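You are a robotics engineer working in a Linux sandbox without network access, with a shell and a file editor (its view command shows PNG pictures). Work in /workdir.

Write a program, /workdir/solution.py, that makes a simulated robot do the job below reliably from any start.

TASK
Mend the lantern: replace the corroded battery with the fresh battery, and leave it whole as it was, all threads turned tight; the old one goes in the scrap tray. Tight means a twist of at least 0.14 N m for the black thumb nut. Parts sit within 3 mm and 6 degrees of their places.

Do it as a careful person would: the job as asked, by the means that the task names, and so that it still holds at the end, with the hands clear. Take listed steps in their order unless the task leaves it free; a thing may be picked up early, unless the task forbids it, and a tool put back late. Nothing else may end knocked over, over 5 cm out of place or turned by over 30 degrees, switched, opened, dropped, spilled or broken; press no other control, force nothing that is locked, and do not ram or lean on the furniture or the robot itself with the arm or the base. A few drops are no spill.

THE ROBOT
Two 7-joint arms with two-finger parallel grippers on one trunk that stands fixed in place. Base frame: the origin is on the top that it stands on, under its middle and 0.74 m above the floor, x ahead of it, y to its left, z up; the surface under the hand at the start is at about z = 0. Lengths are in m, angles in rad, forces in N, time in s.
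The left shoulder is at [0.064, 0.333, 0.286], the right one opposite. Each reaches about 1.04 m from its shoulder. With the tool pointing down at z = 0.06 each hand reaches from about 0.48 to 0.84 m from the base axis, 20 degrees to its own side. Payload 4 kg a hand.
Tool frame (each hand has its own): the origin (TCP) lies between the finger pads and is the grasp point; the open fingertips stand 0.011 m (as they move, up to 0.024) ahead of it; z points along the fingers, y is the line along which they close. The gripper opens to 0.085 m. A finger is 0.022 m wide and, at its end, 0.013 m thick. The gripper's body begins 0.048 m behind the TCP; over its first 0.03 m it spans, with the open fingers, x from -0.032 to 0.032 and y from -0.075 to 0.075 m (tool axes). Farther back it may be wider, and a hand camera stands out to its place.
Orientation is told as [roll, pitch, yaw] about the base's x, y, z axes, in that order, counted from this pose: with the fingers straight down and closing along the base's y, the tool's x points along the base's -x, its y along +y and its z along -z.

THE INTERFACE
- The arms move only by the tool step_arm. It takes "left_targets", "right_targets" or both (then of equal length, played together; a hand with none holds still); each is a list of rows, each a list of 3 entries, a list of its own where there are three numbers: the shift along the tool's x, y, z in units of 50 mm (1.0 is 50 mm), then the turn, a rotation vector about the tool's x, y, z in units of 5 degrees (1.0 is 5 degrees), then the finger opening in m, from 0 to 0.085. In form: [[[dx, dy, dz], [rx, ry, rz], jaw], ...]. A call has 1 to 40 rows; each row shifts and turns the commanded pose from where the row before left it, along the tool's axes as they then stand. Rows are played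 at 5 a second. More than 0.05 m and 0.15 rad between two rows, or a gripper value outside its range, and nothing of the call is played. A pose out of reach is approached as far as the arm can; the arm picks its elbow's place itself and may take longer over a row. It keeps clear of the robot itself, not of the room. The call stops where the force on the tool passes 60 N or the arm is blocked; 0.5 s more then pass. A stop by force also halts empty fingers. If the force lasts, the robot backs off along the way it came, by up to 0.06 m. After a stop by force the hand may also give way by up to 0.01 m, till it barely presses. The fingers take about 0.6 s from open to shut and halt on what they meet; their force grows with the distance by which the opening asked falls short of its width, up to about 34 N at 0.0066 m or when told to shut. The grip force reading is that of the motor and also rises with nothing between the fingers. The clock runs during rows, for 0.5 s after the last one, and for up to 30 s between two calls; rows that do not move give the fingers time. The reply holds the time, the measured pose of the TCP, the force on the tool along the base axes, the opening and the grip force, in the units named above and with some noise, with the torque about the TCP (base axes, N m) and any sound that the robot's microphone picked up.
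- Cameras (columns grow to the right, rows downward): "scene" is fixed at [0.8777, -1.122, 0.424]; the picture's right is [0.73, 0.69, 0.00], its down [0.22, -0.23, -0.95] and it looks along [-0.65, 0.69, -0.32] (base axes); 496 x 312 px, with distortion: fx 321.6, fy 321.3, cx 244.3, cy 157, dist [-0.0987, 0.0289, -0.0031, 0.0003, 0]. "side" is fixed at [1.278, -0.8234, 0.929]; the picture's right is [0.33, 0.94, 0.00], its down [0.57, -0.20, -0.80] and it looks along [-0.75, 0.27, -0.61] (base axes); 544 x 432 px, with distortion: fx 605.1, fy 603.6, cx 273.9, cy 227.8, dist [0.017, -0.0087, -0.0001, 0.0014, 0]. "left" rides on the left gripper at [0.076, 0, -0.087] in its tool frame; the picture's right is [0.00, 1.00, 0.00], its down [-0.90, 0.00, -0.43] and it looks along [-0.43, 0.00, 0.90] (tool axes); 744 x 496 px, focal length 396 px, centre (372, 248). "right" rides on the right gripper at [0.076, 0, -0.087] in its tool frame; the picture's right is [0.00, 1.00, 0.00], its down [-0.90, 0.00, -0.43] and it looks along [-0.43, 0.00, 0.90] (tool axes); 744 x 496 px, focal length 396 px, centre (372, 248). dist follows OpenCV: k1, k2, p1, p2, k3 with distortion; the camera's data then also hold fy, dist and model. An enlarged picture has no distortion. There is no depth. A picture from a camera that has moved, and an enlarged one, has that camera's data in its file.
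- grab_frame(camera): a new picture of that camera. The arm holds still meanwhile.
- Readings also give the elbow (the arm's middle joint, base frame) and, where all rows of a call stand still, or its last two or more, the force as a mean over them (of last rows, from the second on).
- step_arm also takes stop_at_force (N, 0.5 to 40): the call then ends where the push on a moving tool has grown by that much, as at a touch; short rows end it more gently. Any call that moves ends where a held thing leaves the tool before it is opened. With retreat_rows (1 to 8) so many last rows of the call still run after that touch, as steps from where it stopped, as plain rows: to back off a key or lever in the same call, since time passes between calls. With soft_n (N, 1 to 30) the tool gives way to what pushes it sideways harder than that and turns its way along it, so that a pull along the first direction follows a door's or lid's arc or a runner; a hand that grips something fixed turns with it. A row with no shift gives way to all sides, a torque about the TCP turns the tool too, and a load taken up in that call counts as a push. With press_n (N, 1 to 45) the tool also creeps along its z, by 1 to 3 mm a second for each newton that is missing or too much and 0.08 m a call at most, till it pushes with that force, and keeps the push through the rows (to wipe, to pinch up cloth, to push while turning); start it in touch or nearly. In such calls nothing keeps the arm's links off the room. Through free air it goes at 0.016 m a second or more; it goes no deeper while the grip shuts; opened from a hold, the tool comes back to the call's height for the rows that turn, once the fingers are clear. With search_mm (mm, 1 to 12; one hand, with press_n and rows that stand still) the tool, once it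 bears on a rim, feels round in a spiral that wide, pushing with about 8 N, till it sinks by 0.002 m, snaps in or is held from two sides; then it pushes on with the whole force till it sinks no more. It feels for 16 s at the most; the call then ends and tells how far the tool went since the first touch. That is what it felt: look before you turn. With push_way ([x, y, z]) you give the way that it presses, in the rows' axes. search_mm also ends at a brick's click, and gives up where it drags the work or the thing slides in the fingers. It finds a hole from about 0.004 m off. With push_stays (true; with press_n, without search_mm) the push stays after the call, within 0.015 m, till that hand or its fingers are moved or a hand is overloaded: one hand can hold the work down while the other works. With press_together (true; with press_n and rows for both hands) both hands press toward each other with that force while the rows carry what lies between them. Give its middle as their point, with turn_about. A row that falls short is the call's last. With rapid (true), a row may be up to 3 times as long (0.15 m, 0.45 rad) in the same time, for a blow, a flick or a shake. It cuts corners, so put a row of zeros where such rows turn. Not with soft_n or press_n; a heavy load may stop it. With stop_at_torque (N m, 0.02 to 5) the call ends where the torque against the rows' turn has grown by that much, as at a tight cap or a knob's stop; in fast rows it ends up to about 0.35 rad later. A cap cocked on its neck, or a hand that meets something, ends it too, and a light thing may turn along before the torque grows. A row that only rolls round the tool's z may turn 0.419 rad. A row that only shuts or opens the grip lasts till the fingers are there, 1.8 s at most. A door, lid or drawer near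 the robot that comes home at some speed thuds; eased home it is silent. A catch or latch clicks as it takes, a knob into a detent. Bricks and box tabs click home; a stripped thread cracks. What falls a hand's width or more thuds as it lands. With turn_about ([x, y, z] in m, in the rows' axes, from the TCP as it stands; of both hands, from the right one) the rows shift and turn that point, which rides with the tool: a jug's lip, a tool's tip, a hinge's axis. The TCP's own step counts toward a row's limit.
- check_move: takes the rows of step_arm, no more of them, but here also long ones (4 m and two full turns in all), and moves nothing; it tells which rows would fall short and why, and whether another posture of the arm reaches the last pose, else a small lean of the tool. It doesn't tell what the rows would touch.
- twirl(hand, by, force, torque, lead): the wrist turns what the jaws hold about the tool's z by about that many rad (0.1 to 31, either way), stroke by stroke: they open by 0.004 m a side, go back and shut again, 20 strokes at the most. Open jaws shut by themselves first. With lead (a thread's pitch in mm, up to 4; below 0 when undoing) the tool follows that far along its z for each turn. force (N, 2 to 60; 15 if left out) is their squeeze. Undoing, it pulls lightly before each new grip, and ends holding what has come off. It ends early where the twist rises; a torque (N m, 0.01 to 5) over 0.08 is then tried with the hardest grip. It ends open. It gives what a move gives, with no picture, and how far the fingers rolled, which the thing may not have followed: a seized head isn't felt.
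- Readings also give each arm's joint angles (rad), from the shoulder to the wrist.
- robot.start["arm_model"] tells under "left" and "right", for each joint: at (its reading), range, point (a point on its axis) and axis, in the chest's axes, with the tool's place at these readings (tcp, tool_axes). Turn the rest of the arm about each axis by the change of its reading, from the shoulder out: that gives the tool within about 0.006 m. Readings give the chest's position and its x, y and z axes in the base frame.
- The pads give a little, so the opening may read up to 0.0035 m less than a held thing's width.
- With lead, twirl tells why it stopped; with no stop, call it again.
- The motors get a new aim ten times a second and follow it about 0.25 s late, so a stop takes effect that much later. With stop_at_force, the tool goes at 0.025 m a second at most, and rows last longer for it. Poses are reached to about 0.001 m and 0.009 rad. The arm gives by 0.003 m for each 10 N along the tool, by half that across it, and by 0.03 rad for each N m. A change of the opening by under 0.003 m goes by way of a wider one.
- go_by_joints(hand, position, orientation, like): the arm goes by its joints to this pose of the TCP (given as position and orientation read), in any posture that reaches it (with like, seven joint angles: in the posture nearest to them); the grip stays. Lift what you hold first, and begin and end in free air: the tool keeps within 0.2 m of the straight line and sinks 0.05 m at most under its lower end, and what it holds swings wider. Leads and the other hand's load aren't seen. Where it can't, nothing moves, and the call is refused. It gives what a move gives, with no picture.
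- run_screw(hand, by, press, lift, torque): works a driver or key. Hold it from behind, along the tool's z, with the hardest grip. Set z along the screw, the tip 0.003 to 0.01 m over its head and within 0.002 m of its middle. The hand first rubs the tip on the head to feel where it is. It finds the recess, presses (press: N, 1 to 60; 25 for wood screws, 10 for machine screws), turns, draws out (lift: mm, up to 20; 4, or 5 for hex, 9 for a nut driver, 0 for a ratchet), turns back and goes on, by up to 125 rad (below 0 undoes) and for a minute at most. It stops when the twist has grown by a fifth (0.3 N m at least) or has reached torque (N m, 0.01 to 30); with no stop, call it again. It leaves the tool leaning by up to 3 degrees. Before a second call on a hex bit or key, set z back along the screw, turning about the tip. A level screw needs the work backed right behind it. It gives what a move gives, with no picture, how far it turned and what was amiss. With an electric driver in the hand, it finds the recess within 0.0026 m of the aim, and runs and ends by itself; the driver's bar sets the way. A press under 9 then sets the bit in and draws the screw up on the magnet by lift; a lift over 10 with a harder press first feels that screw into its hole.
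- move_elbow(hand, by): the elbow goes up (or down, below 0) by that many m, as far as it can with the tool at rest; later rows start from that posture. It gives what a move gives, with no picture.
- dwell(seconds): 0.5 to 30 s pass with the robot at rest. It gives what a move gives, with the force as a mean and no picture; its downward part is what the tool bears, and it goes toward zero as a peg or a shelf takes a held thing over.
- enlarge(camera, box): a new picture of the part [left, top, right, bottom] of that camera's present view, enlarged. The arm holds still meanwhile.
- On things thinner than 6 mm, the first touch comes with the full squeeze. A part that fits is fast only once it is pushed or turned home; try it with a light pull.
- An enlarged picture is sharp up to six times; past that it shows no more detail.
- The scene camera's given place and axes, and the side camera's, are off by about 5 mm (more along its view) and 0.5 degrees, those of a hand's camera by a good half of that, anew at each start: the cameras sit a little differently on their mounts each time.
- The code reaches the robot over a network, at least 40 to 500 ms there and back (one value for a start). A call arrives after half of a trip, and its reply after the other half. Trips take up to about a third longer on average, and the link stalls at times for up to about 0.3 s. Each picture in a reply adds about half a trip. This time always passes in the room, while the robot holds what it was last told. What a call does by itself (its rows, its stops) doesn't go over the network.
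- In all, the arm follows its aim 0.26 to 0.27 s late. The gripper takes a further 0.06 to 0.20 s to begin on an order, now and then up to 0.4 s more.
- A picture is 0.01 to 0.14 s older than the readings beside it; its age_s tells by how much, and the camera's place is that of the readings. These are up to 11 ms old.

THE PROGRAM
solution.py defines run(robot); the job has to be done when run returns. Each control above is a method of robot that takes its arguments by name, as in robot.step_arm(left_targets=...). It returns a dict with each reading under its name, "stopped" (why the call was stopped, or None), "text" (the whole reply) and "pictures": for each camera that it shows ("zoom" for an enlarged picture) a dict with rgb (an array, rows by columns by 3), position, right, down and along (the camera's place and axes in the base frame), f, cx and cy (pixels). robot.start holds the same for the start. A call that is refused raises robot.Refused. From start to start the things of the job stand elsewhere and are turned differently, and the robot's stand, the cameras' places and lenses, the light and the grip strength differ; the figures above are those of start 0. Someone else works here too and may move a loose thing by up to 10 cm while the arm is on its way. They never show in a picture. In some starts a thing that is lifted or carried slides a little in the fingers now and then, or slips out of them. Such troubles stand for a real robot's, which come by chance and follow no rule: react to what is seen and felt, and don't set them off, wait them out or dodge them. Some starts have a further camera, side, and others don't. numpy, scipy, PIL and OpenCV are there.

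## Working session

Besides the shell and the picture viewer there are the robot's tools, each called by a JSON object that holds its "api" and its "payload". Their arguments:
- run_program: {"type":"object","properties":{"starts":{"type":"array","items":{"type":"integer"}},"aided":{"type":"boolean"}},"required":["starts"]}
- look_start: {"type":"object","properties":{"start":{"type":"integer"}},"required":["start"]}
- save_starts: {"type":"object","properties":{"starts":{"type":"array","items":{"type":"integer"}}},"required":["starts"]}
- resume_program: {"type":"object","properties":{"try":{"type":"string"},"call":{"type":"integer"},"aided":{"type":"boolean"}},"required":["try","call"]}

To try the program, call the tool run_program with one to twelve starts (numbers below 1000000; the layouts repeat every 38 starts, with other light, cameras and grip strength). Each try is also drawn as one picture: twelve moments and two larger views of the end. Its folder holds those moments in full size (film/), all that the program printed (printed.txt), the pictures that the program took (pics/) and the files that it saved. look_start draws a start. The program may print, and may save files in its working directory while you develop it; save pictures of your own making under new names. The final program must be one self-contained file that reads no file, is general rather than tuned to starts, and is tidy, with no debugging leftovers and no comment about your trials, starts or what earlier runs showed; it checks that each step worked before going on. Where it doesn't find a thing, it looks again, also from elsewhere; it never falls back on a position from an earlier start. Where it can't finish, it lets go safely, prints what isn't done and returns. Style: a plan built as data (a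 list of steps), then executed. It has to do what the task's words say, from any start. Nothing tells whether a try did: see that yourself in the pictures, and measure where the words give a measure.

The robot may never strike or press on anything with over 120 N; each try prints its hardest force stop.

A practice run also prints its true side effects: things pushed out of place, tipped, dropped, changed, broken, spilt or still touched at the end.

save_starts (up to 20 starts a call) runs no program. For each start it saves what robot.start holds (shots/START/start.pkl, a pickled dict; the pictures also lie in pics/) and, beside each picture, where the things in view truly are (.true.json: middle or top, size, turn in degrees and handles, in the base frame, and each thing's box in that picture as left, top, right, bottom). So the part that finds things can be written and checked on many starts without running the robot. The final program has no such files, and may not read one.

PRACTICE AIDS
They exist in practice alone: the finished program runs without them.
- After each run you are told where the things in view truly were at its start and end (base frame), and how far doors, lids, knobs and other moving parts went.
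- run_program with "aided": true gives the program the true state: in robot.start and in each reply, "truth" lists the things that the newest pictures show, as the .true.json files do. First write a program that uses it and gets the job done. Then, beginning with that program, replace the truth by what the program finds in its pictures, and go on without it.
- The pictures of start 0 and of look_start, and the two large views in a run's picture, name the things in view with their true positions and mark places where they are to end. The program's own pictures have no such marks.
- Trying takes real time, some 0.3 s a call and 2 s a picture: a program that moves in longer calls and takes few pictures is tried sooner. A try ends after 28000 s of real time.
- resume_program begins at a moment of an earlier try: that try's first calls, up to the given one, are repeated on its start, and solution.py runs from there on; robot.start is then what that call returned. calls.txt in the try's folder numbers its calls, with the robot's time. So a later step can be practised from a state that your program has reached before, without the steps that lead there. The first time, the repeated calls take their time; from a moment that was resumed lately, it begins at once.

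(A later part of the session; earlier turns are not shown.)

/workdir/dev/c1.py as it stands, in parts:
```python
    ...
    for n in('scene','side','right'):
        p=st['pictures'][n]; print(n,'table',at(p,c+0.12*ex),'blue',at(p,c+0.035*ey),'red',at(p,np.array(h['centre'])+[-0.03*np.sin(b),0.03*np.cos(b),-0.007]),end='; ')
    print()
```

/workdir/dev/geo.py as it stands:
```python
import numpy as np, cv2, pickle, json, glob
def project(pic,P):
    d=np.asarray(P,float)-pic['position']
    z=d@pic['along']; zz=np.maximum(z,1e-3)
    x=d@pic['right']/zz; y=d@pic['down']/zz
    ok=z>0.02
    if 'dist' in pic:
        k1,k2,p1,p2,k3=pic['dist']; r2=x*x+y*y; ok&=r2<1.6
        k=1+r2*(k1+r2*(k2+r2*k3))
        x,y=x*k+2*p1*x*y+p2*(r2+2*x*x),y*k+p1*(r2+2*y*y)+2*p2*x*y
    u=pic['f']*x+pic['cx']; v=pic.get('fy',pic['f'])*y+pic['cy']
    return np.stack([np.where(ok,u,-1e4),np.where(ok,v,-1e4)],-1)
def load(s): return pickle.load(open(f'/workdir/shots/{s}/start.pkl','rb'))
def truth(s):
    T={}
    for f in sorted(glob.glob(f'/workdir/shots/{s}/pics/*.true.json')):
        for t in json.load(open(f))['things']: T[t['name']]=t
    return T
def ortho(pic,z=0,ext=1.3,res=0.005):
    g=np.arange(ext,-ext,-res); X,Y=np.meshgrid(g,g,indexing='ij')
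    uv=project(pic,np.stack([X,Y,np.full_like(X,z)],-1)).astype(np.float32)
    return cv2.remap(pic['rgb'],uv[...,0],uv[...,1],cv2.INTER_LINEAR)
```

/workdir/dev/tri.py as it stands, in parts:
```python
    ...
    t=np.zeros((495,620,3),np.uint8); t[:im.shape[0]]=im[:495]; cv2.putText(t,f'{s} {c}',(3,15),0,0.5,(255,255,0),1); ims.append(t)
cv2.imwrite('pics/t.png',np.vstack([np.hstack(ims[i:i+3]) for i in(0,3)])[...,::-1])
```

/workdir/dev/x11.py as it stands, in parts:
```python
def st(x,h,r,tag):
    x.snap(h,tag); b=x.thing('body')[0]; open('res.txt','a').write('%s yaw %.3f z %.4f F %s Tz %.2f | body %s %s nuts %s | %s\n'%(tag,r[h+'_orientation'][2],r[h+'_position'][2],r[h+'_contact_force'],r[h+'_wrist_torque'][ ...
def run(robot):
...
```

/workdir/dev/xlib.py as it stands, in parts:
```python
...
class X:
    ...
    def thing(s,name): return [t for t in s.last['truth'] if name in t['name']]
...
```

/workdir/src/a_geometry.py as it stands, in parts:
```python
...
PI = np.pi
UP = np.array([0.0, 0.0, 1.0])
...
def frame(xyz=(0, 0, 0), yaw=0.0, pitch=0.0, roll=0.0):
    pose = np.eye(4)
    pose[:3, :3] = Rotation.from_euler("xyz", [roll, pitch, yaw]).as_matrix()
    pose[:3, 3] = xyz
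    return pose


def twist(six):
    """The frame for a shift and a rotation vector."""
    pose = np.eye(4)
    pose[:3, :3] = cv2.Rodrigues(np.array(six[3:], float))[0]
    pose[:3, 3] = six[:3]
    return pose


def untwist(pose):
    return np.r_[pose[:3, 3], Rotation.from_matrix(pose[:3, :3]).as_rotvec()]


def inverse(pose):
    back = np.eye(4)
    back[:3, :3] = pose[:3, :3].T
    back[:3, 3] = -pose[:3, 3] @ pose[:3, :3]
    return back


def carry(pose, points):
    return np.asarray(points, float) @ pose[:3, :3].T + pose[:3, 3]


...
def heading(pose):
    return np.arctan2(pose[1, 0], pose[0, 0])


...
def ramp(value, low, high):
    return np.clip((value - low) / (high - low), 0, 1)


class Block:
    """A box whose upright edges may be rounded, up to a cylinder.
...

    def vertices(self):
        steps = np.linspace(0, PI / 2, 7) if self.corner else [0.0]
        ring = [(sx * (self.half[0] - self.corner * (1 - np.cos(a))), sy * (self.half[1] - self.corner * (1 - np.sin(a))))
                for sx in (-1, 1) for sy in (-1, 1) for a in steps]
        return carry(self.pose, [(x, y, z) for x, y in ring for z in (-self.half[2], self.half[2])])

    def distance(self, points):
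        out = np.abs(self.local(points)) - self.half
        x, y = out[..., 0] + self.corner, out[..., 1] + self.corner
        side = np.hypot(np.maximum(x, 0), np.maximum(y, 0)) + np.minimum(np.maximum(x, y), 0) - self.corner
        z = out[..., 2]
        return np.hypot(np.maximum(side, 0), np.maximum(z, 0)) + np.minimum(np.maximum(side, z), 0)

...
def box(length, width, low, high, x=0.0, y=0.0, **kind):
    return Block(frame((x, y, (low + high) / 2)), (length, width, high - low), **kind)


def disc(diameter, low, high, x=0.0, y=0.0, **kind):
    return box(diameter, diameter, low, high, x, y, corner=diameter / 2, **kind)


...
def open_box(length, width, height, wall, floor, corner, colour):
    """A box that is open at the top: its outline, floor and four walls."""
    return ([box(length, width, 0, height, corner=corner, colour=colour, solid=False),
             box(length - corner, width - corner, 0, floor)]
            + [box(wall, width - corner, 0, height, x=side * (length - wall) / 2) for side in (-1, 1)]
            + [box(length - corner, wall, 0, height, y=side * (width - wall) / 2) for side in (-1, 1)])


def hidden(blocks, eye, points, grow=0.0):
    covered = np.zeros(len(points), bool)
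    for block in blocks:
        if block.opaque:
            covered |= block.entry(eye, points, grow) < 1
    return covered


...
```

```bash
cd /workdir; python3 - <<'E'
import sys; sys.path.insert(0,'dev')
from geo import *
sizes={}
for s in range(38):
    T=truth(s); o=[]
    for n in('red lantern body','fresh battery','scrap tray','leaflet'):
        if n in T:
            c=np.array(T[n]['centre'][:2]); sizes.setdefault(n,set()).add(tuple(T[n]['size']))
            o.append('%s (%.2f,%.2f) %4d R%.2f L%.2f'%(n.split()[-1][:4],*c,T[n]['yaw'],np.linalg.norm(c-[.06,-.33]),np.linalg.norm(c-[.06,.33])))
    print(s,' | '.join(o))
print(sizes)
E
```

```text
0 body (0.28,-0.41) -118 R0.23 L0.77 | batt (0.55,-0.54)   24 R0.53 L1.00 | tray (0.47,-0.66)  -46 R0.53 L1.07 | leaf (0.44,-0.07)  -29 R0.46 L0.56
1 body (0.24,-0.44)  -59 R0.21 L0.79 | batt (0.42,-0.39)   75 R0.36 L0.80 | tray (0.55,-0.61)  -37 R0.56 L1.06 | leaf (0.46,-0.05)  -56 R0.49 L0.55
2 body (0.36,-0.30)  -84 R0.30 L0.69 | batt (0.20,-0.41)  -47 R0.16 L0.75 | tray (0.50,-0.58)  -72 R0.51 L1.01 | leaf (0.51,-0.10)  -51 R0.51 L0.62
3 body (0.38,0.36) -137 R0.76 L0.32 | batt (0.09,0.08) -149 R0.41 L0.26 | tray (0.26,0.47) -119 R0.82 L0.24 | leaf (0.51,0.18) -152 R0.68 L0.48
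4 body (0.26,-0.37)  -76 R0.21 L0.73 | batt (0.56,-0.46)  -49 R0.52 L0.93 | tray (0.42,-0.54)  -69 R0.42 L0.94 | leaf (0.53,-0.12)  -40 R0.51 L0.65
5 body (0.26,-0.42) -115 R0.22 L0.78 | batt (0.48,-0.41)   67 R0.43 L0.85 | tray (0.38,-0.59)  -77 R0.42 L0.98 | leaf (0.33,-0.13)  -58 R0.33 L0.53
6 body (0.20,-0.24)  -92 R0.17 L0.59 | batt (0.50,-0.39)  -87 R0.45 L0.85 | tray (0.42,-0.57)  -68 R0.44 L0.97 | leaf (0.37,-0.01)  -51 R0.44 L0.47
7 body (0.26,-0.27)  -96 R0.21 L0.63 | batt (0.20,-0.47)   32 R0.20 L0.81 | tray (0.41,-0.57)  -16 R0.43 L0.97 | leaf (0.52,-0.15)  -41 R0.49 L0.66
8 body (0.28,-0.36)  -81 R0.23 L0.73 | batt (0.17,-0.16) -171 R0.20 L0.50 | tray (0.36,-0.59)  -63 R0.40 L0.97 | leaf (0.49,-0.12)  -36 R0.48 L0.62
9 body (0.24,-0.36) -126 R0.18 L0.71 | batt (0.46,-0.42)   71 R0.41 L0.85 | tray (0.32,-0.55)  -27 R0.34 L0.92 | leaf (0.49,-0.18)  -42 R0.46 L0.67
10 body (0.21,-0.29)  -45 R0.16 L0.63 | batt (0.50,-0.48) -118 R0.46 L0.92 | tray (0.45,-0.68)  -70 R0.53 L1.09 | leaf (0.53,-0.12)  -32 R0.52 L0.65
11 body (0.17,-0.02) -179 R0.33 L0.37 | batt (0.11,0.17)   86 R0.50 L0.17 | tray (0.23,0.35)   76 R0.70 L0.18
12 body (0.23,-0.18)  -82 R0.22 L0.54 | batt (0.44,-0.37)  149 R0.38 L0.79 | tray (0.35,-0.51)  -56 R0.34 L0.89 | leaf (0.45,-0.04)  -61 R0.48 L0.54
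13 body (0.24,-0.38)  -78 R0.19 L0.73 | batt (0.54,-0.50)   -4 R0.51 L0.96 | tray (0.40,-0.62)  -54 R0.44 L1.01 | leaf (0.36,-0.14)  -52 R0.35 L0.56
14 body (0.22,-0.21)   77 R0.20 L0.57 | batt (0.16,-0.04) -171 R0.30 L0.39
15 body (0.27,-0.34)  -21 R0.21 L0.70 | batt (0.48,-0.49)  -89 R0.45 L0.92 | tray (0.42,-0.68)  -45 R0.50 L1.08 | leaf (0.38,-0.09)  -43 R0.40 L0.53
16 body (0.18,-0.21)  -35 R0.16 L0.56 | batt (0.12,-0.46)  -40 R0.14 L0.79 | tray (0.37,-0.60)  -67 R0.41 L0.98 | leaf (0.43,-0.12)  -25 R0.43 L0.58
17 body (0.26,-0.27)   -1 R0.21 L0.63 | batt (0.14,-0.43) -157 R0.13 L0.77 | tray (0.43,-0.50) -125 R0.41 L0.91 | leaf (0.58,-0.23)  -32 R0.54 L0.76
18 body (0.24,-0.24)   32 R0.21 L0.60 | batt (0.49,-0.50)   95 R0.46 L0.93 | tray (0.40,-0.68)  -52 R0.48 L1.06 | leaf (0.51,-0.14)  -52 R0.49 L0.65
19 body (0.20,0.10)   87 R0.45 L0.27 | batt (0.18,0.25)  -89 R0.59 L0.15 | tray (0.20,0.49)  105 R0.83 L0.21
20 body (0.16,-0.19) -166 R0.17 L0.53 | batt (0.21,-0.40)   74 R0.16 L0.74 | leaf (0.44,-0.37)  -69 R0.38 L0.80
21 body (0.24,-0.22)   -8 R0.21 L0.58 | batt (0.41,-0.38)   31 R0.35 L0.79 | tray (0.30,-0.50)  -55 R0.29 L0.87 | leaf (0.32,0.03)  -49 R0.44 L0.40
22 body (0.21,-0.23)  -13 R0.17 L0.58 | batt (0.49,-0.40) -107 R0.43 L0.84 | tray (0.42,-0.62)  -64 R0.46 L1.01 | leaf (0.38,-0.00)  -44 R0.46 L0.46
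23 body (0.17,-0.09)  130 R0.27 L0.43 | batt (0.01,-0.18)  118 R0.16 L0.51
24 body (0.18,-0.00)   38 R0.35 L0.35 | batt (0.12,0.17)  -90 R0.51 L0.17 | tray (0.25,0.32)   88 R0.68 L0.19
25 body (0.13,-0.18)  -67 R0.16 L0.52 | batt (-0.07,-0.19)  138 R0.19 L0.53 | tray (0.20,-0.41)  -43 R0.16 L0.76 | leaf (0.34,-0.05)  -32 R0.40 L0.48
26 body (0.17,0.07)   64 R0.41 L0.28 | batt (0.11,0.53)  -77 R0.87 L0.21 | tray (0.19,0.30)  -88 R0.65 L0.14
27 body (0.18,-0.25)  -57 R0.14 L0.59 | batt (0.24,-0.42)   87 R0.21 L0.77 | tray (0.40,-0.55)  -61 R0.40 L0.94 | leaf (0.40,-0.11)  -27 R0.40 L0.56
28 body (0.25,-0.24)  -40 R0.21 L0.60 | batt (0.42,-0.34)   53 R0.36 L0.76 | tray (0.34,-0.56)  -35 R0.36 L0.93 | leaf (0.43,-0.07)  -40 R0.45 L0.55
29 body (0.27,-0.40)  -32 R0.22 L0.76 | batt (0.19,-0.20) -142 R0.18 L0.55 | tray (0.47,-0.56)  -26 R0.47 L0.98 | leaf (0.46,-0.19)  -50 R0.42 L0.66
30 body (0.17,-0.25)  -44 R0.13 L0.59 | batt (0.37,-0.32) -138 R0.31 L0.73 | tray (0.25,-0.48)  -84 R0.24 L0.83 | leaf (0.41,-0.07)  -44 R0.43 L0.53
31 body (0.17,-0.24)  -61 R0.14 L0.58 | batt (0.35,-0.33) -128 R0.29 L0.72 | tray (0.32,-0.55)  -59 R0.34 L0.92 | leaf (0.30,0.07)  -38 R0.47 L0.36
32 body (0.15,-0.13)  127 R0.22 L0.47 | batt (0.03,0.10)   -4 R0.43 L0.23
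33 body (0.20,-0.31)  113 R0.14 L0.66 | batt (-0.02,-0.21)  161 R0.15 L0.54
34 body (0.07,0.16)   60 R0.49 L0.17 | batt (-0.01,0.59)  -94 R0.92 L0.27 | tray (0.14,0.55)   83 R0.89 L0.24
35 body (0.22,-0.25)  -71 R0.18 L0.60 | batt (0.43,-0.45)  -44 R0.39 L0.87 | tray (0.34,-0.57)  -28 R0.37 L0.94 | leaf (0.41,-0.01)  -32 R0.47 L0.49
36 body (0.23,-0.17)  -60 R0.24 L0.52 | batt (0.23,-0.44)  -13 R0.21 L0.79 | tray (0.47,-0.52)  -65 R0.46 L0.95 | leaf (0.46,-0.05)  -52 R0.48 L0.55
37 body (0.25,-0.37)  -21 R0.19 L0.73 | batt (0.45,-0.47)   -9 R0.41 L0.89 | tray (0.45,-0.68)  -44 R0.52 L1.08 | leaf (0.46,-0.22)  -40 R0.41 L0.68
{'red lantern body': {(0.156, 0.1, 0.159)}, 'fresh battery': {(0.105, 0.047, 0.047)}, 'scrap tray': {(0.17, 0.13, 0.032)}, 'leaflet': {(0.42, 0.193, 0.265)}}
```

```bash
cd /workdir; python3 - <<'E'
import sys; sys.path.insert(0,'dev')
from geo import *
rows=[]
for s in (0,3,11,20,14,34):
    st=load(s); r=[]
    for c in('scene','side'):
        p=st['pictures'][c]; o=ortho(p,0,1.5,0.005).copy()
        for k in range(0,600,50):
            for j in range(0,600,50): cv2.circle(o,(k,j),1,(255,255,0),-1)
        cv2.circle(o,(300,300),3,(255,0,255),-1); cv2.putText(o,f'{s} {c}',(3,15),0,0.5,(255,255,0),1); r.append(o)
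    rows.append(np.vstack(r))
cv2.imwrite('pics/t.png',np.vstack([np.hstack(rows[:3])])[...,::-1])
cv2.imwrite('pics/t2.png',np.vstack([np.hstack(rows[3:])])[...,::-1])
E
```

```text
(no output)
```

View /workdir/pics/t.png

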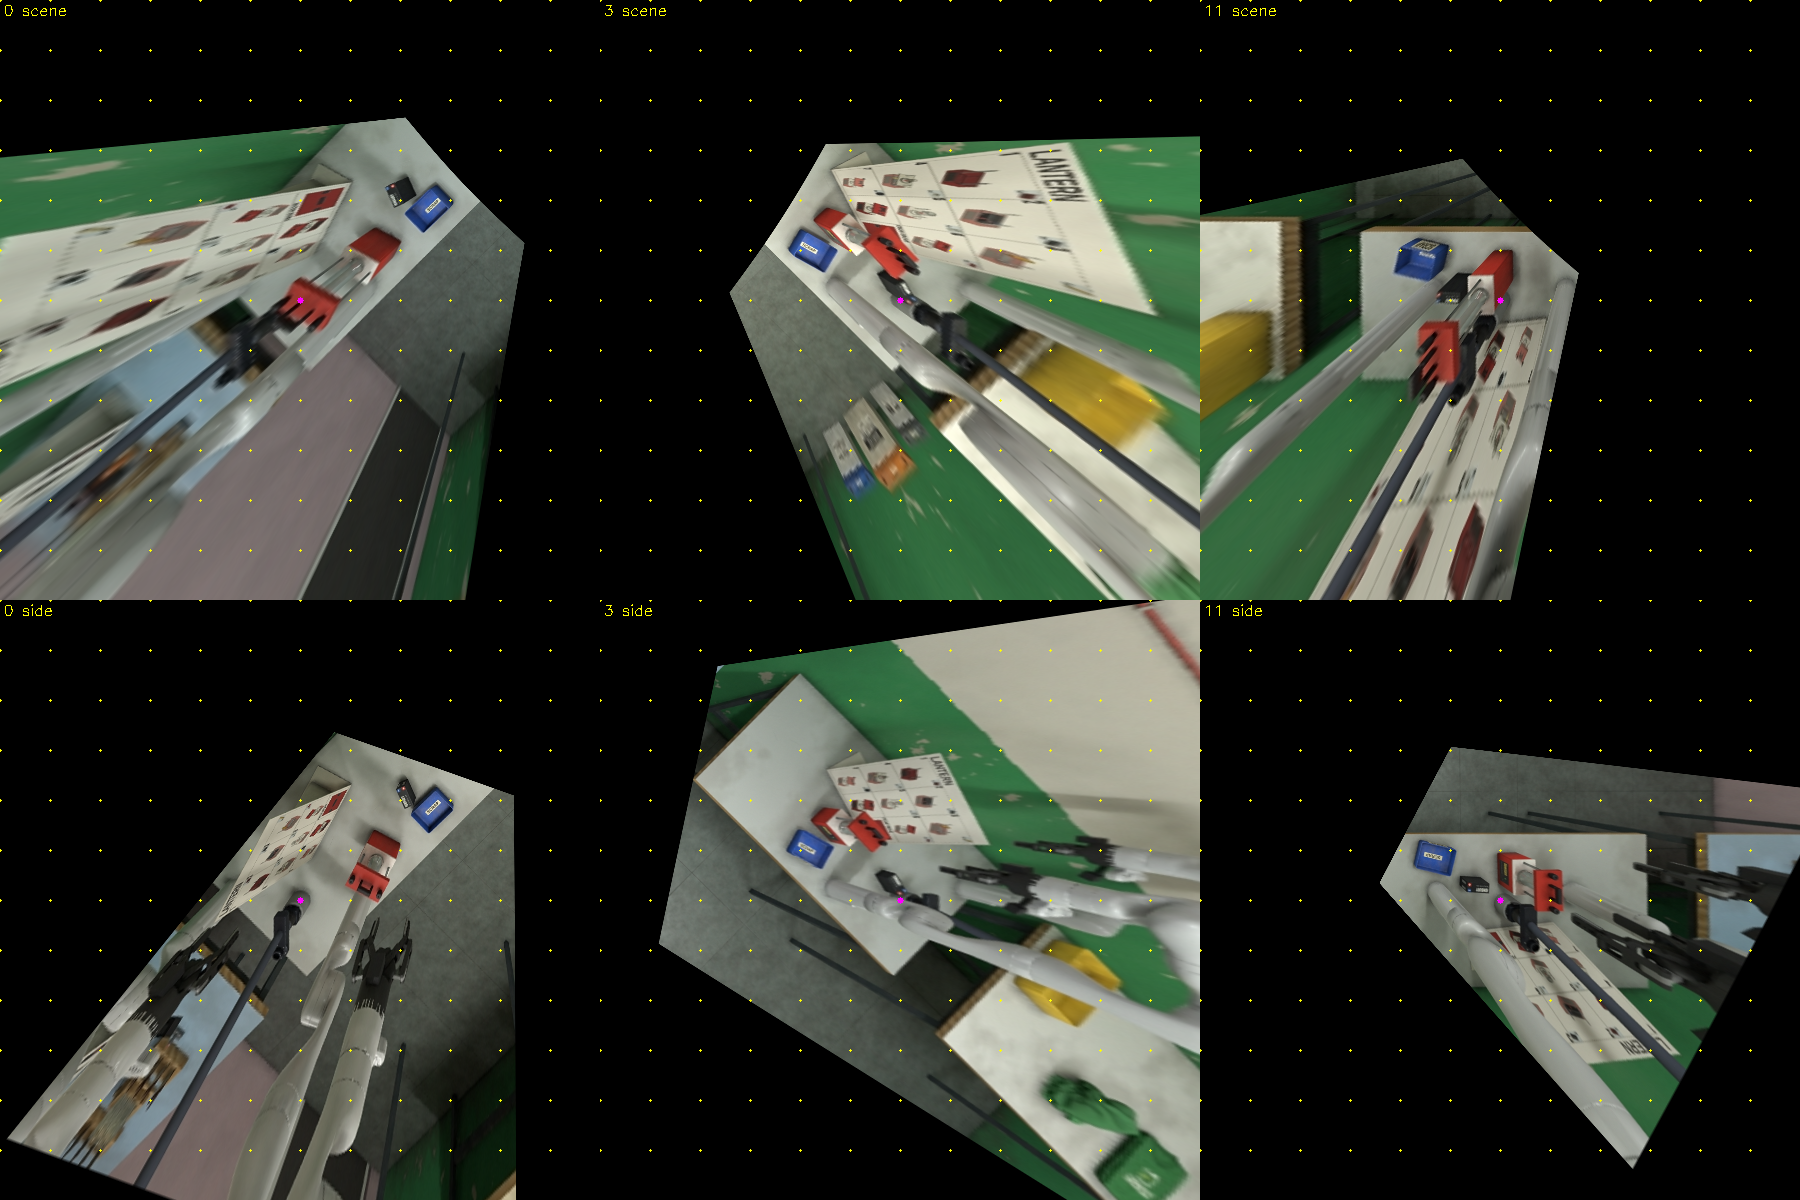

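View /workdir/pics/t2.png

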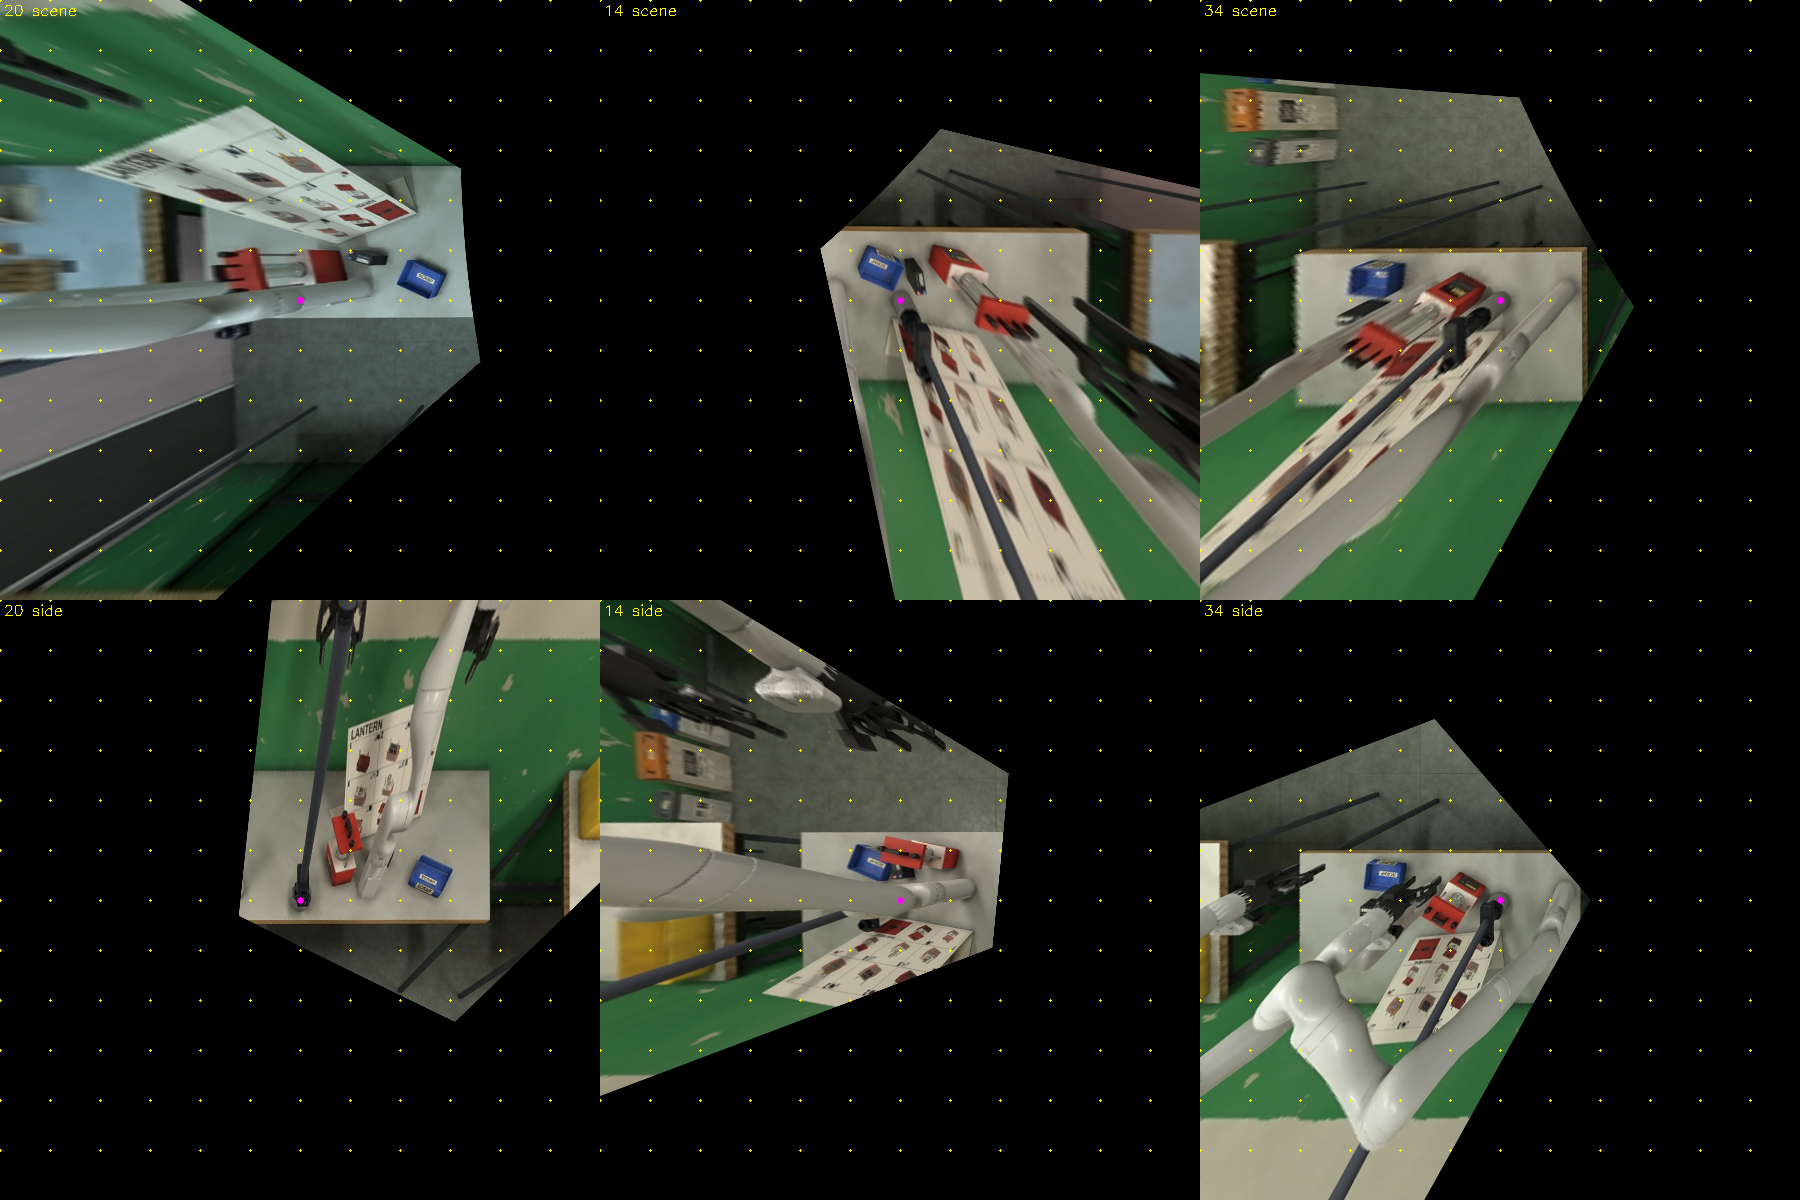

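```bash
cd /workdir; python3 - <<'E'
import re
s=open('src/a_geometry.py').read()
old=s[s.index('    def vertices(self):'):s.index('    def distance(self, points):')]
new='''    def ring(self, count):
        """Points spread evenly round the block at half its height, and the outward directions there (own axes)."""
        steps = np.linspace(0, PI / 2, 9)
        corners = [(self.half[:2] - self.corner) * signs + self.corner * np.array([np.cos(a), np.sin(a)])
                   for quarter, signs in enumerate([(1, 1), (-1, 1), (-1, -1), (1, -1)])
                   for a in steps + quarter * PI / 2]
        corners = np.array(corners + corners[:1])
        sides = np.diff(corners, axis=0)
        lengths = np.linalg.norm(sides, axis=1)
        ends = np.cumsum(lengths)
        along = (np.arange(count) + 0.5) / count * ends[-1]
        side = np.searchsorted(ends, along)
        way = sides[side] / lengths[side, None]
        points = corners[side + 1] - way * (ends[side] - along)[:, None]
        return np.c_[points, np.zeros(count)], np.c_[way[:, 1], -way[:, 0], np.zeros(count)]

    def grid(self, spacing):
        lines = [np.linspace(-h, h, int(2 * h / spacing) + 2) for h in self.half]
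        return carry(self.pose, np.stack(np.meshgrid(*lines), -1).reshape(-1, 3))

'''
s=s.replace(old,new)
open('src/a_geometry.py','w').write(s)
E
cat > src/b_things.py <<'E'


# ---------------------------------------------------------------- the things of the job

class Thing:
    """A rigid thing. Its frame lies under its middle; in the lantern and the batteries x points to the contacts."""

    def __init__(self, name, blocks, grain):
        self.name, self.blocks, self.grain = name, blocks, grain
        self.pose = None


STUD = 0.064
LANTERN = (open_box(0.156, 0.1, 0.068, 0.004, 0.005, 0.012, "red")
           + [disc(0.008, 0, 0.159, x=side * STUD) for side in (-1, 1)])
HOOD = ([box(0.156, 0.1, 0.009, 0.015, colour="red"), disc(0.066, 0, 0.009),
         box(0.07, 0.013, 0.035, 0.044, corner=0.002, colour="dark")]
        + [box(0.01, 0.013, 0.015, 0.035, x=side * 0.03) for side in (-1, 1)])
DECK = [box(0.156, 0.1, 0, 0.004, colour="light"), disc(0.068, 0.004, 0.01), disc(0.024, 0.004, 0.066)]
GLOBE = [disc(0.058, 0, 0.07, colour="shade", opaque=False), disc(0.053, 0.07, 0.07, colour="shade", solid=False)]
NUT = [disc(0.022, 0, 0.018, colour="dark")]
BAR = [box(0.016, 0.086, 0, 0.014, colour="yellow")]
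POLES = [box(0.015, 0.015, 0.047, 0.047, x=0.042, y=y, colour=colour, solid=False)
         for y, colour in ((-0.0135, "red"), (0.0135, "blue"))]
FRESH = [box(0.105, 0.047, 0, 0.047, corner=0.002, colour="dark")] + POLES
CORRODED = [box(0.105, 0.047, 0, 0.047, corner=0.002, colour="any")] + POLES
TRAY = open_box(0.17, 0.13, 0.032, 0.003, 0.004, 0.012, "blue")
LEAFLET = [Block(frame((0, -0.029, 0.1325), roll=1.1), (0.42, 0.297, 0.002), colour="any"),
           box(0.42, 0.12, 0, 0.15, y=0.037, opaque=False)]
TABLE = [box(1.4, 0.74, -0.001, 0, colour="light", solid=False)]
WALL = box(4, 0.2, -0.74, 1.5, y=0.47, opaque=False)
E
cat > src/c_vision.py <<'E'


# ---------------------------------------------------------------- finding things in pictures

FLAT = np.array([0.03, 0.03, 1e-5, 1e-5, 1e-5, 0.5])
MOUNT_PLAY = np.array([0.003, 0.003, 0.004, 0.006, 0.006, 0.006])


def tone(rgb, colour):
    """A value that is higher on a thing of that colour than beside it, by about 1 at a clear edge."""
    r, g, b = np.moveaxis(np.log(rgb + np.float32(10)), -1, 0)
    if colour == "red":
        return ramp(r - g, 0.4, 0.8)
    if colour == "blue":
        return ramp(b - r, 0.25, 0.6)
    if colour == "green":
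        return ramp(g - r, 0.2, 0.5)
    if colour == "yellow":
        return ramp(g - b, 0.45, 0.9) * ramp(r - g, 0.75, 0.55) * ramp(r - g, -0.1, 0.05)
    if colour == "dark":
        return ramp(rgb.max(-1), 90.0, 55.0)
    return np.minimum(np.minimum(r, g), b) * {"light": 5, "any": 4, "shade": -12}[colour]


def contrast(inside, outside, colour):
    step = np.nan_to_num(inside - outside)
    return np.clip(np.abs(step) if colour == "any" else step, -0.5, 1)


class View:
    """One picture, with the hand that took it blanked out."""

    def __init__(self, picture, mount=np.eye(4), fingers=(), arms=()):
        self.rgb, self.mount, self.arms = picture["rgb"], mount, list(arms)
        self.given = np.eye(4)
        self.given[:3] = np.column_stack([picture[key] for key in ("right", "down", "along", "position")])
        self.focal = picture["f"], picture.get("fy", picture["f"])
        self.centre = picture["cx"], picture["cy"]
        self.distortion = picture.get("dist")
        blank = np.zeros(self.rgb.shape[:2], np.uint8)
        for block in fingers:
            pixels = self.project(block.grid(0.01))
            pixels = pixels[pixels[:, 0] > -1e4].astype(np.int32)
            if len(pixels) > 2:
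                cv2.fillConvexPoly(blank, cv2.convexHull(pixels), 1)
        self.blank = cv2.dilate(blank, np.ones((13, 13), np.uint8)) > 0

    @property
    def pose(self):
        return self.given @ self.mount

    @property
    def eye(self):
        return self.pose[:3, 3]

    def project(self, points):
        local = carry(inverse(self.pose), points)
        depth = np.maximum(local[..., 2], 1e-3)
        x, y, valid = local[..., 0] / depth, local[..., 1] / depth, depth > 0.02
        if self.distortion is not None:
            k1, k2, p1, p2, k3 = self.distortion
            r2 = x * x + y * y
            k = 1 + r2 * (k1 + r2 * (k2 + r2 * k3))
            x, y = x * k + 2 * p1 * x * y + p2 * (r2 + 2 * x * x), y * k + p1 * (r2 + 2 * y * y) + 2 * p2 * x * y
            valid &= r2 < 1.6
        pixels = np.stack([x * self.focal[0] + self.centre[0] - 0.5, y * self.focal[1] + self.centre[1] - 0.5], -1)
        return np.where(valid[..., None], pixels, -1e4)

    def read(self, image, pixels):
        """The image's values at these pixels; not a number outside it or on the hand."""
        column, row = np.moveaxis(np.rint(pixels).astype(np.int32), -1, 0)
        inside = (column >= 0) & (column < image.shape[1]) & (row >= 0) & (row < image.shape[0])
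        column, row = column * inside, row * inside
        return np.where(inside & ~self.blank[row, column], image[row, column], np.nan)

    def shows(self, points, blocks=()):
        """Which of these points are in the picture with nothing in front of them."""
        towards = self.eye - points
        lifted = points + 0.003 * towards / np.linalg.norm(towards, axis=1)[:, None]
        return ((self.read(self.blank, self.project(points)) == 0)
                & ~hidden(list(blocks) + self.arms, self.eye, lifted, 0.0005))


def outline(block, eye, count):
    """The block's outline as seen from an eye (or from many): points and outward directions in the block's axes."""
    points, outward = block.ring(count)
    facing = ((eye[..., None, :] - points) * outward).sum(-1) > 0
    return points + np.where(facing, -1, 1)[..., None] * block.half[2] * UP, outward


def edges(view, block, cover, reach):
    """Where the picture has edges near the block's outline.

    Gives points of the outline, how far off the edge is (pixels; not a number if there is none) and how many pixels
    it comes nearer for each metre that the point moves.
    """
    size = block.half[:2].sum() * view.focal[0] / np.linalg.norm(view.eye - block.pose[:3, 3])
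    points, outward = outline(block, block.local(view.eye), int(np.clip(size / 2.5, 8, 72)))
    points, outward = carry(block.pose, points), outward @ block.pose[:3, :3].T
    shown = view.shows(points, cover)
    points, outward = points[shown], outward[shown]
    if not len(points):
        return points, np.zeros(0), points
    pixels = view.project(points)
    slope = np.stack([view.project(points + 1e-5 * axis) - pixels for axis in np.eye(3)], -1) / 1e-5
    along = np.einsum("nij,nj->ni", slope, np.cross(outward, block.pose[:3, 2]))
    normal = np.c_[-along[:, 1], along[:, 0]] / np.linalg.norm(along, axis=1)[:, None]
    normal *= np.sign(np.einsum("ni,nij,nj->n", normal, slope, outward))[:, None]
    steps = np.arange(-reach - 3, reach + 4)
    line = (pixels[:, None] + steps[:, None] * normal[:, None]).astype(np.float32)
    beside = (along / np.linalg.norm(along, axis=1)[:, None])[:, None].astype(np.float32)
    rgb = np.mean([cv2.remap(view.rgb, line + side * beside, None, cv2.INTER_LINEAR, borderMode=cv2.BORDER_REPLICATE)
                   for side in (-1, 0, 1)], 0)
    value = tone(rgb, block.colour) + view.read(view.blank, line)
    inside, outside = value[:, 1:-5] + value[:, 2:-4], value[:, 4:-2] + value[:, 5:-1]
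    strength = contrast(inside / 2, outside / 2, block.colour)
    sharpness = np.linalg.norm(rgb[:, 2:-4] - rgb[:, 4:-2], axis=2)
    merit = (strength + 0.2 * sharpness / (sharpness.max(1)[:, None] + 1)) * (1 - 0.4 * np.abs(steps[3:-3]) / reach)
    best, each = merit.argmax(1), np.arange(len(points))
    window = rgb[each[:, None], best[:, None] + np.arange(7)]
    within, without = window[:, :2].mean(1), window[:, 5:].mean(1)
    share = np.einsum("nkc,nc->nk", window[:, 1:6] - without[:, None], within - without)
    share = np.clip(share / (((within - without) ** 2).sum(1)[:, None] + 1), 0, 1)
    off = np.where(strength[each, best] > 0.3, steps[best + 3] - 2.5 + share.sum(1), np.nan)
    return points, off, np.einsum("ni,nij->nj", normal, slope)


def leverage(pose, points, pull):
    """How the pixel offsets answer to a small shift and turn of a frame that carries the points."""
    local = pull @ pose[:3, :3]
    return np.c_[local, np.cross(carry(inverse(pose), points), local)]


class Match:
    """A model fitted to the edges in some views, starting from a guess that is off by about `play`.

    With calibrate, the mount of the camera that took the views is fitted as well.
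    """

    def __init__(self, blocks, guess, views, cover, play=FLAT, reaches=(14, 8, 4, 3), calibrate=False):
        self.pose = guess
        for reach in reaches:
            placed = [block.placed(self.pose) for block in blocks]
            rows, offs = [np.zeros((0, 12))], [np.zeros(0)]
            for view, block in itertools.product(views, placed):
                if block.colour:
                    points, off, pull = edges(view, block, placed + cover, reach)
                    rows.append(np.c_[leverage(self.pose, points, pull), -leverage(view.pose, points, pull) * calibrate])
                    offs.append(off)
            rows, offs = np.vstack(rows), np.concatenate(offs)
            self.shown = len(offs)
            rows, offs = rows[np.isfinite(offs)], offs[np.isfinite(offs)]
            stiffness = 1 / np.r_[play, MOUNT_PLAY] ** 2
            drift = np.r_[untwist(inverse(guess) @ self.pose), untwist(views[0].mount) * calibrate]
            change = np.zeros(12)
            for width in np.array([1, 0.5, 0.3, 0.2]) * reach:
                weights = 1 / (1 + ((offs - rows @ change) / width) ** 2) ** 2
                firmness = rows.T * weights @ rows + np.diag(stiffness)
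                change = np.linalg.solve(firmness, rows.T @ (weights * offs) - stiffness * drift)
            self.pose = self.pose @ twist(change[:6])
            if calibrate:
                for view in views:
                    view.mount = view.mount @ twist(change[6:])
        self.hits = int((np.abs(offs - rows @ change) < 1.5).sum())
        self.share = self.hits / max(self.shown, 1)
        self.doubt = np.sqrt(np.diag(np.linalg.inv(firmness)))[:6]

    @property
    def good(self):
        return self.share > 0.5 and self.hits >= 10 and self.doubt[:2].max() < 0.002


def candidates(blocks, views, places, grain, count=5):
    """The poses, upright at some of these places, in which the model's main outline matches the views best."""
    block = max(blocks, key=lambda b: (bool(b.colour), round(b.half[0] * b.half[1], 5), b.pose[2, 3]))
    span = 2 * PI if block.pose[:2, 3].any() else PI
    turns = 1 if block.corner >= block.half[:2].max() else int(span * np.hypot(*block.half[:2]) / grain) + 1
    images = [cv2.blur(tone(view.rgb, block.colour), (3, 3)) for view in views]

    def score(yaw, spots, points):
        turned, total = block.placed(frame(yaw=yaw)), np.zeros(len(spots))
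        for view, image in zip(views, images):
            edge, outward = outline(turned, turned.local(view.eye - spots), points)
            inside, outside = (view.read(image, view.project(carry(turned.pose, edge + side * grain * outward)
                                                             + spots[:, None])) for side in (-0.8, 0.8))
            total += contrast(inside, outside, block.colour).mean(1)
        return total

    found = []
    for yaw in np.arange(turns) * span / turns:
        spots = places[np.argsort(-score(yaw, places, 10))[:max(60, len(places) // 30)]]
        found += zip(-score(yaw, spots, 48), spots.tolist(), [yaw] * len(spots))
    poses = []
    for _, spot, yaw in sorted(found)[:1500]:
        if len(poses) < count and all(np.linalg.norm(pose[:3, 3] - spot) > 2.5 * grain
                                      or abs(np.sin(heading(pose) - yaw)) > 0.4 for pose in poses):
            poses.append(frame(spot, yaw))
    return poses


def lattice(middle, reach, spacing):
    line = np.arange(-reach, reach + 1e-6, spacing)
    return np.array([(x, y, 0) for x in line for y in line]) + middle
E
cat > build.sh <<'E'
#!/bin/sh
cat /workdir/src/*.py > /workdir/dev/sol.py
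E
chmod +x build.sh; ./build.sh; cat dev/c1.py | head -60; python3 - <<'E'
import pickle
d=pickle.load(open('/workdir/runs/009_start0/snap_in0.pkl','rb')); print(d['state'].keys()); [print(t) for t in d['state']['truth']]
E
```

```text
import sys; sys.path.insert(0,'/workdir/dev')
from geo import *
g=np.stack(np.meshgrid(np.arange(-0.2,1,0.02),np.arange(-1,0.5,0.02)),-1).reshape(-1,2); s=g.sum(1); g=g[(s>-0.38)&(s<0.3)&(g[:,0]-g[:,1]<1.55)]; P=np.c_[g,np.zeros(len(g))]
for f in sorted(glob.glob('runs/009_start0/snap_*.pkl'))+sorted(glob.glob('runs/015_start0/snap_*.pkl')):
    d=pickle.load(open(f,'rb')); p=d['pic']
    if d['cam']!='right' or p['f']>400: continue
    uv=project(p,P).astype(int); ok=(uv[:,0]>=0)&(uv[:,0]<744)&(uv[:,1]>=0)&(uv[:,1]<330); c=p['rgb'][uv[ok,1],uv[ok,0]].astype(float)
    c=c[np.abs(c[:,0]-c[:,2])<25]
    print(d['tag'],len(c),np.median(c,0),np.percentile(c[:,1],[10,25,75,90]),round(p['rgb'].mean()),end=' | ')
print()
def at(p,P):
    u=project(p,P).astype(int); h,w=p['rgb'].shape[:2]
    return p['rgb'][u[1],u[0]] if 0<=u[0]<w and 0<=u[1]<h else None
for s in range(0,38,3):
    st=load(s); T=truth(s); t=T['scrap']; a=np.radians(t['yaw']); c=np.array(t['top']); ex=np.array([np.cos(a),np.sin(a),0]); ey=np.array([-ex[1],ex[0],0]); h=T['red lantern hood']; b=np.radians(h['yaw'])
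    print(s,end=' ')
    for n in('scene','side','right'):
        p=st['pictures'][n]; print(n,'table',at(p,c+0.12*ex),'blue',at(p,c+0.035*ey),'red',at(p,np.array(h['centre'])+[-0.03*np.sin(b),0.03*np.cos(b),-0.007]),end='; ')
    print()
dict_keys(['stopped', 'time', 'left_position', 'left_orientation', 'left_contact_force', 'left_wrist_torque', 'left_grip_width', 'left_finger_force', 'left_joint angles', 'left_elbow', 'right_position', 'right_orientation', 'right_contact_force', 'right_wrist_torque', 'right_grip_width', 'right_finger_force', 'right_joint angles', 'right_elbow', "right joints allow a turn about the tool's z of", 'chest position', 'chest axes', 'truth', 'arm_model', 'left_mean force', 'right_mean force', 'stopped in row 5 (right hand)', 'stopped in row 7 (right hand)', 'stopped in row 6 (right hand)'])
{'name': 'red lantern body', 'centre': [0.276, -0.412, 0.08], 'size': [0.156, 0.1, 0.159], 'yaw': -117.0, 'tilt': 0, 'foot_top_z': [0.0, 0.159]}
{'name': 'fresh battery', 'centre': [0.553, -0.535, 0.024], 'size': [0.105, 0.047, 0.047], 'yaw': 24.0, 'tilt': 0, 'foot_top_z': [0.0, 0.047]}
{'name': 'yellow hold-down bar', 'centre': [0.29, -0.384, 0.059], 'size': [0.016, 0.086, 0.014], 'yaw': -116.0, 'tilt': 0, 'foot_top_z': [0.052, 0.066]}
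{'name': 'white lamp deck', 'centre': [0.438, -0.392, 0.033], 'size': [0.156, 0.1, 0.066], 'yaw': -114.0, 'tilt': 0, 'foot_top_z': [0.0, 0.066]}
{'name': 'clear lantern globe', 'centre': [0.637, -0.621, 0.035], 'size': [0.058, 0.058, 0.07], 'yaw': -117.0, 'tilt': 0, 'foot_top_z': [0.0, 0.07]}
{'name': 'red lantern hood', 'centre': [0.68, -0.442, 0.022], 'size': [0.156, 0.1, 0.044], 'yaw': -117.0, 'tilt': 0, 'foot_top_z': [0.0, 0.044]}
{'name': 'black thumb nut', 'centre': [0.381, -0.559, 0.009], 'size': [0.022, 0.022, 0.018], 'yaw': -156.0, 'tilt': 0, 'foot_top_z': [0.0, 0.018]}
{'name': 'black thumb nut', 'centre': [0.29, -0.64, 0.009], 'size': [0.022, 0.022, 0.018], 'yaw': -132.0, 'tilt': 0, 'foot_top_z': [0.0, 0.018]}
{'name': 'corroded battery', 'centre': [0.276, -0.412, 0.029], 'size': [0.105, 0.047, 0.047], 'yaw': -116.0, 'tilt': 0, 'foot_top_z': [0.005, 0.052]}
{'name': 'scrap', 'top': [0.467, -0.662, 0.004], 'size': [0.164, 0.124], 'yaw': -46.0}
{'name': 'leaflet', 'centre': [0.443, -0.074, 0.133], 'size': [0.42, 0.193, 0.265], 'yaw': -29.0, 'tilt': 0, 'foot_top_z': [0.0, 0.265]}
{'name': 'scrap tray', 'centre': [0.467, -0.662, 0.016], 'size': [0.17, 0.13, 0.032], 'yaw': -46.0, 'tilt': 0, 'foot_top_z': [0.0, 0.032]}
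```

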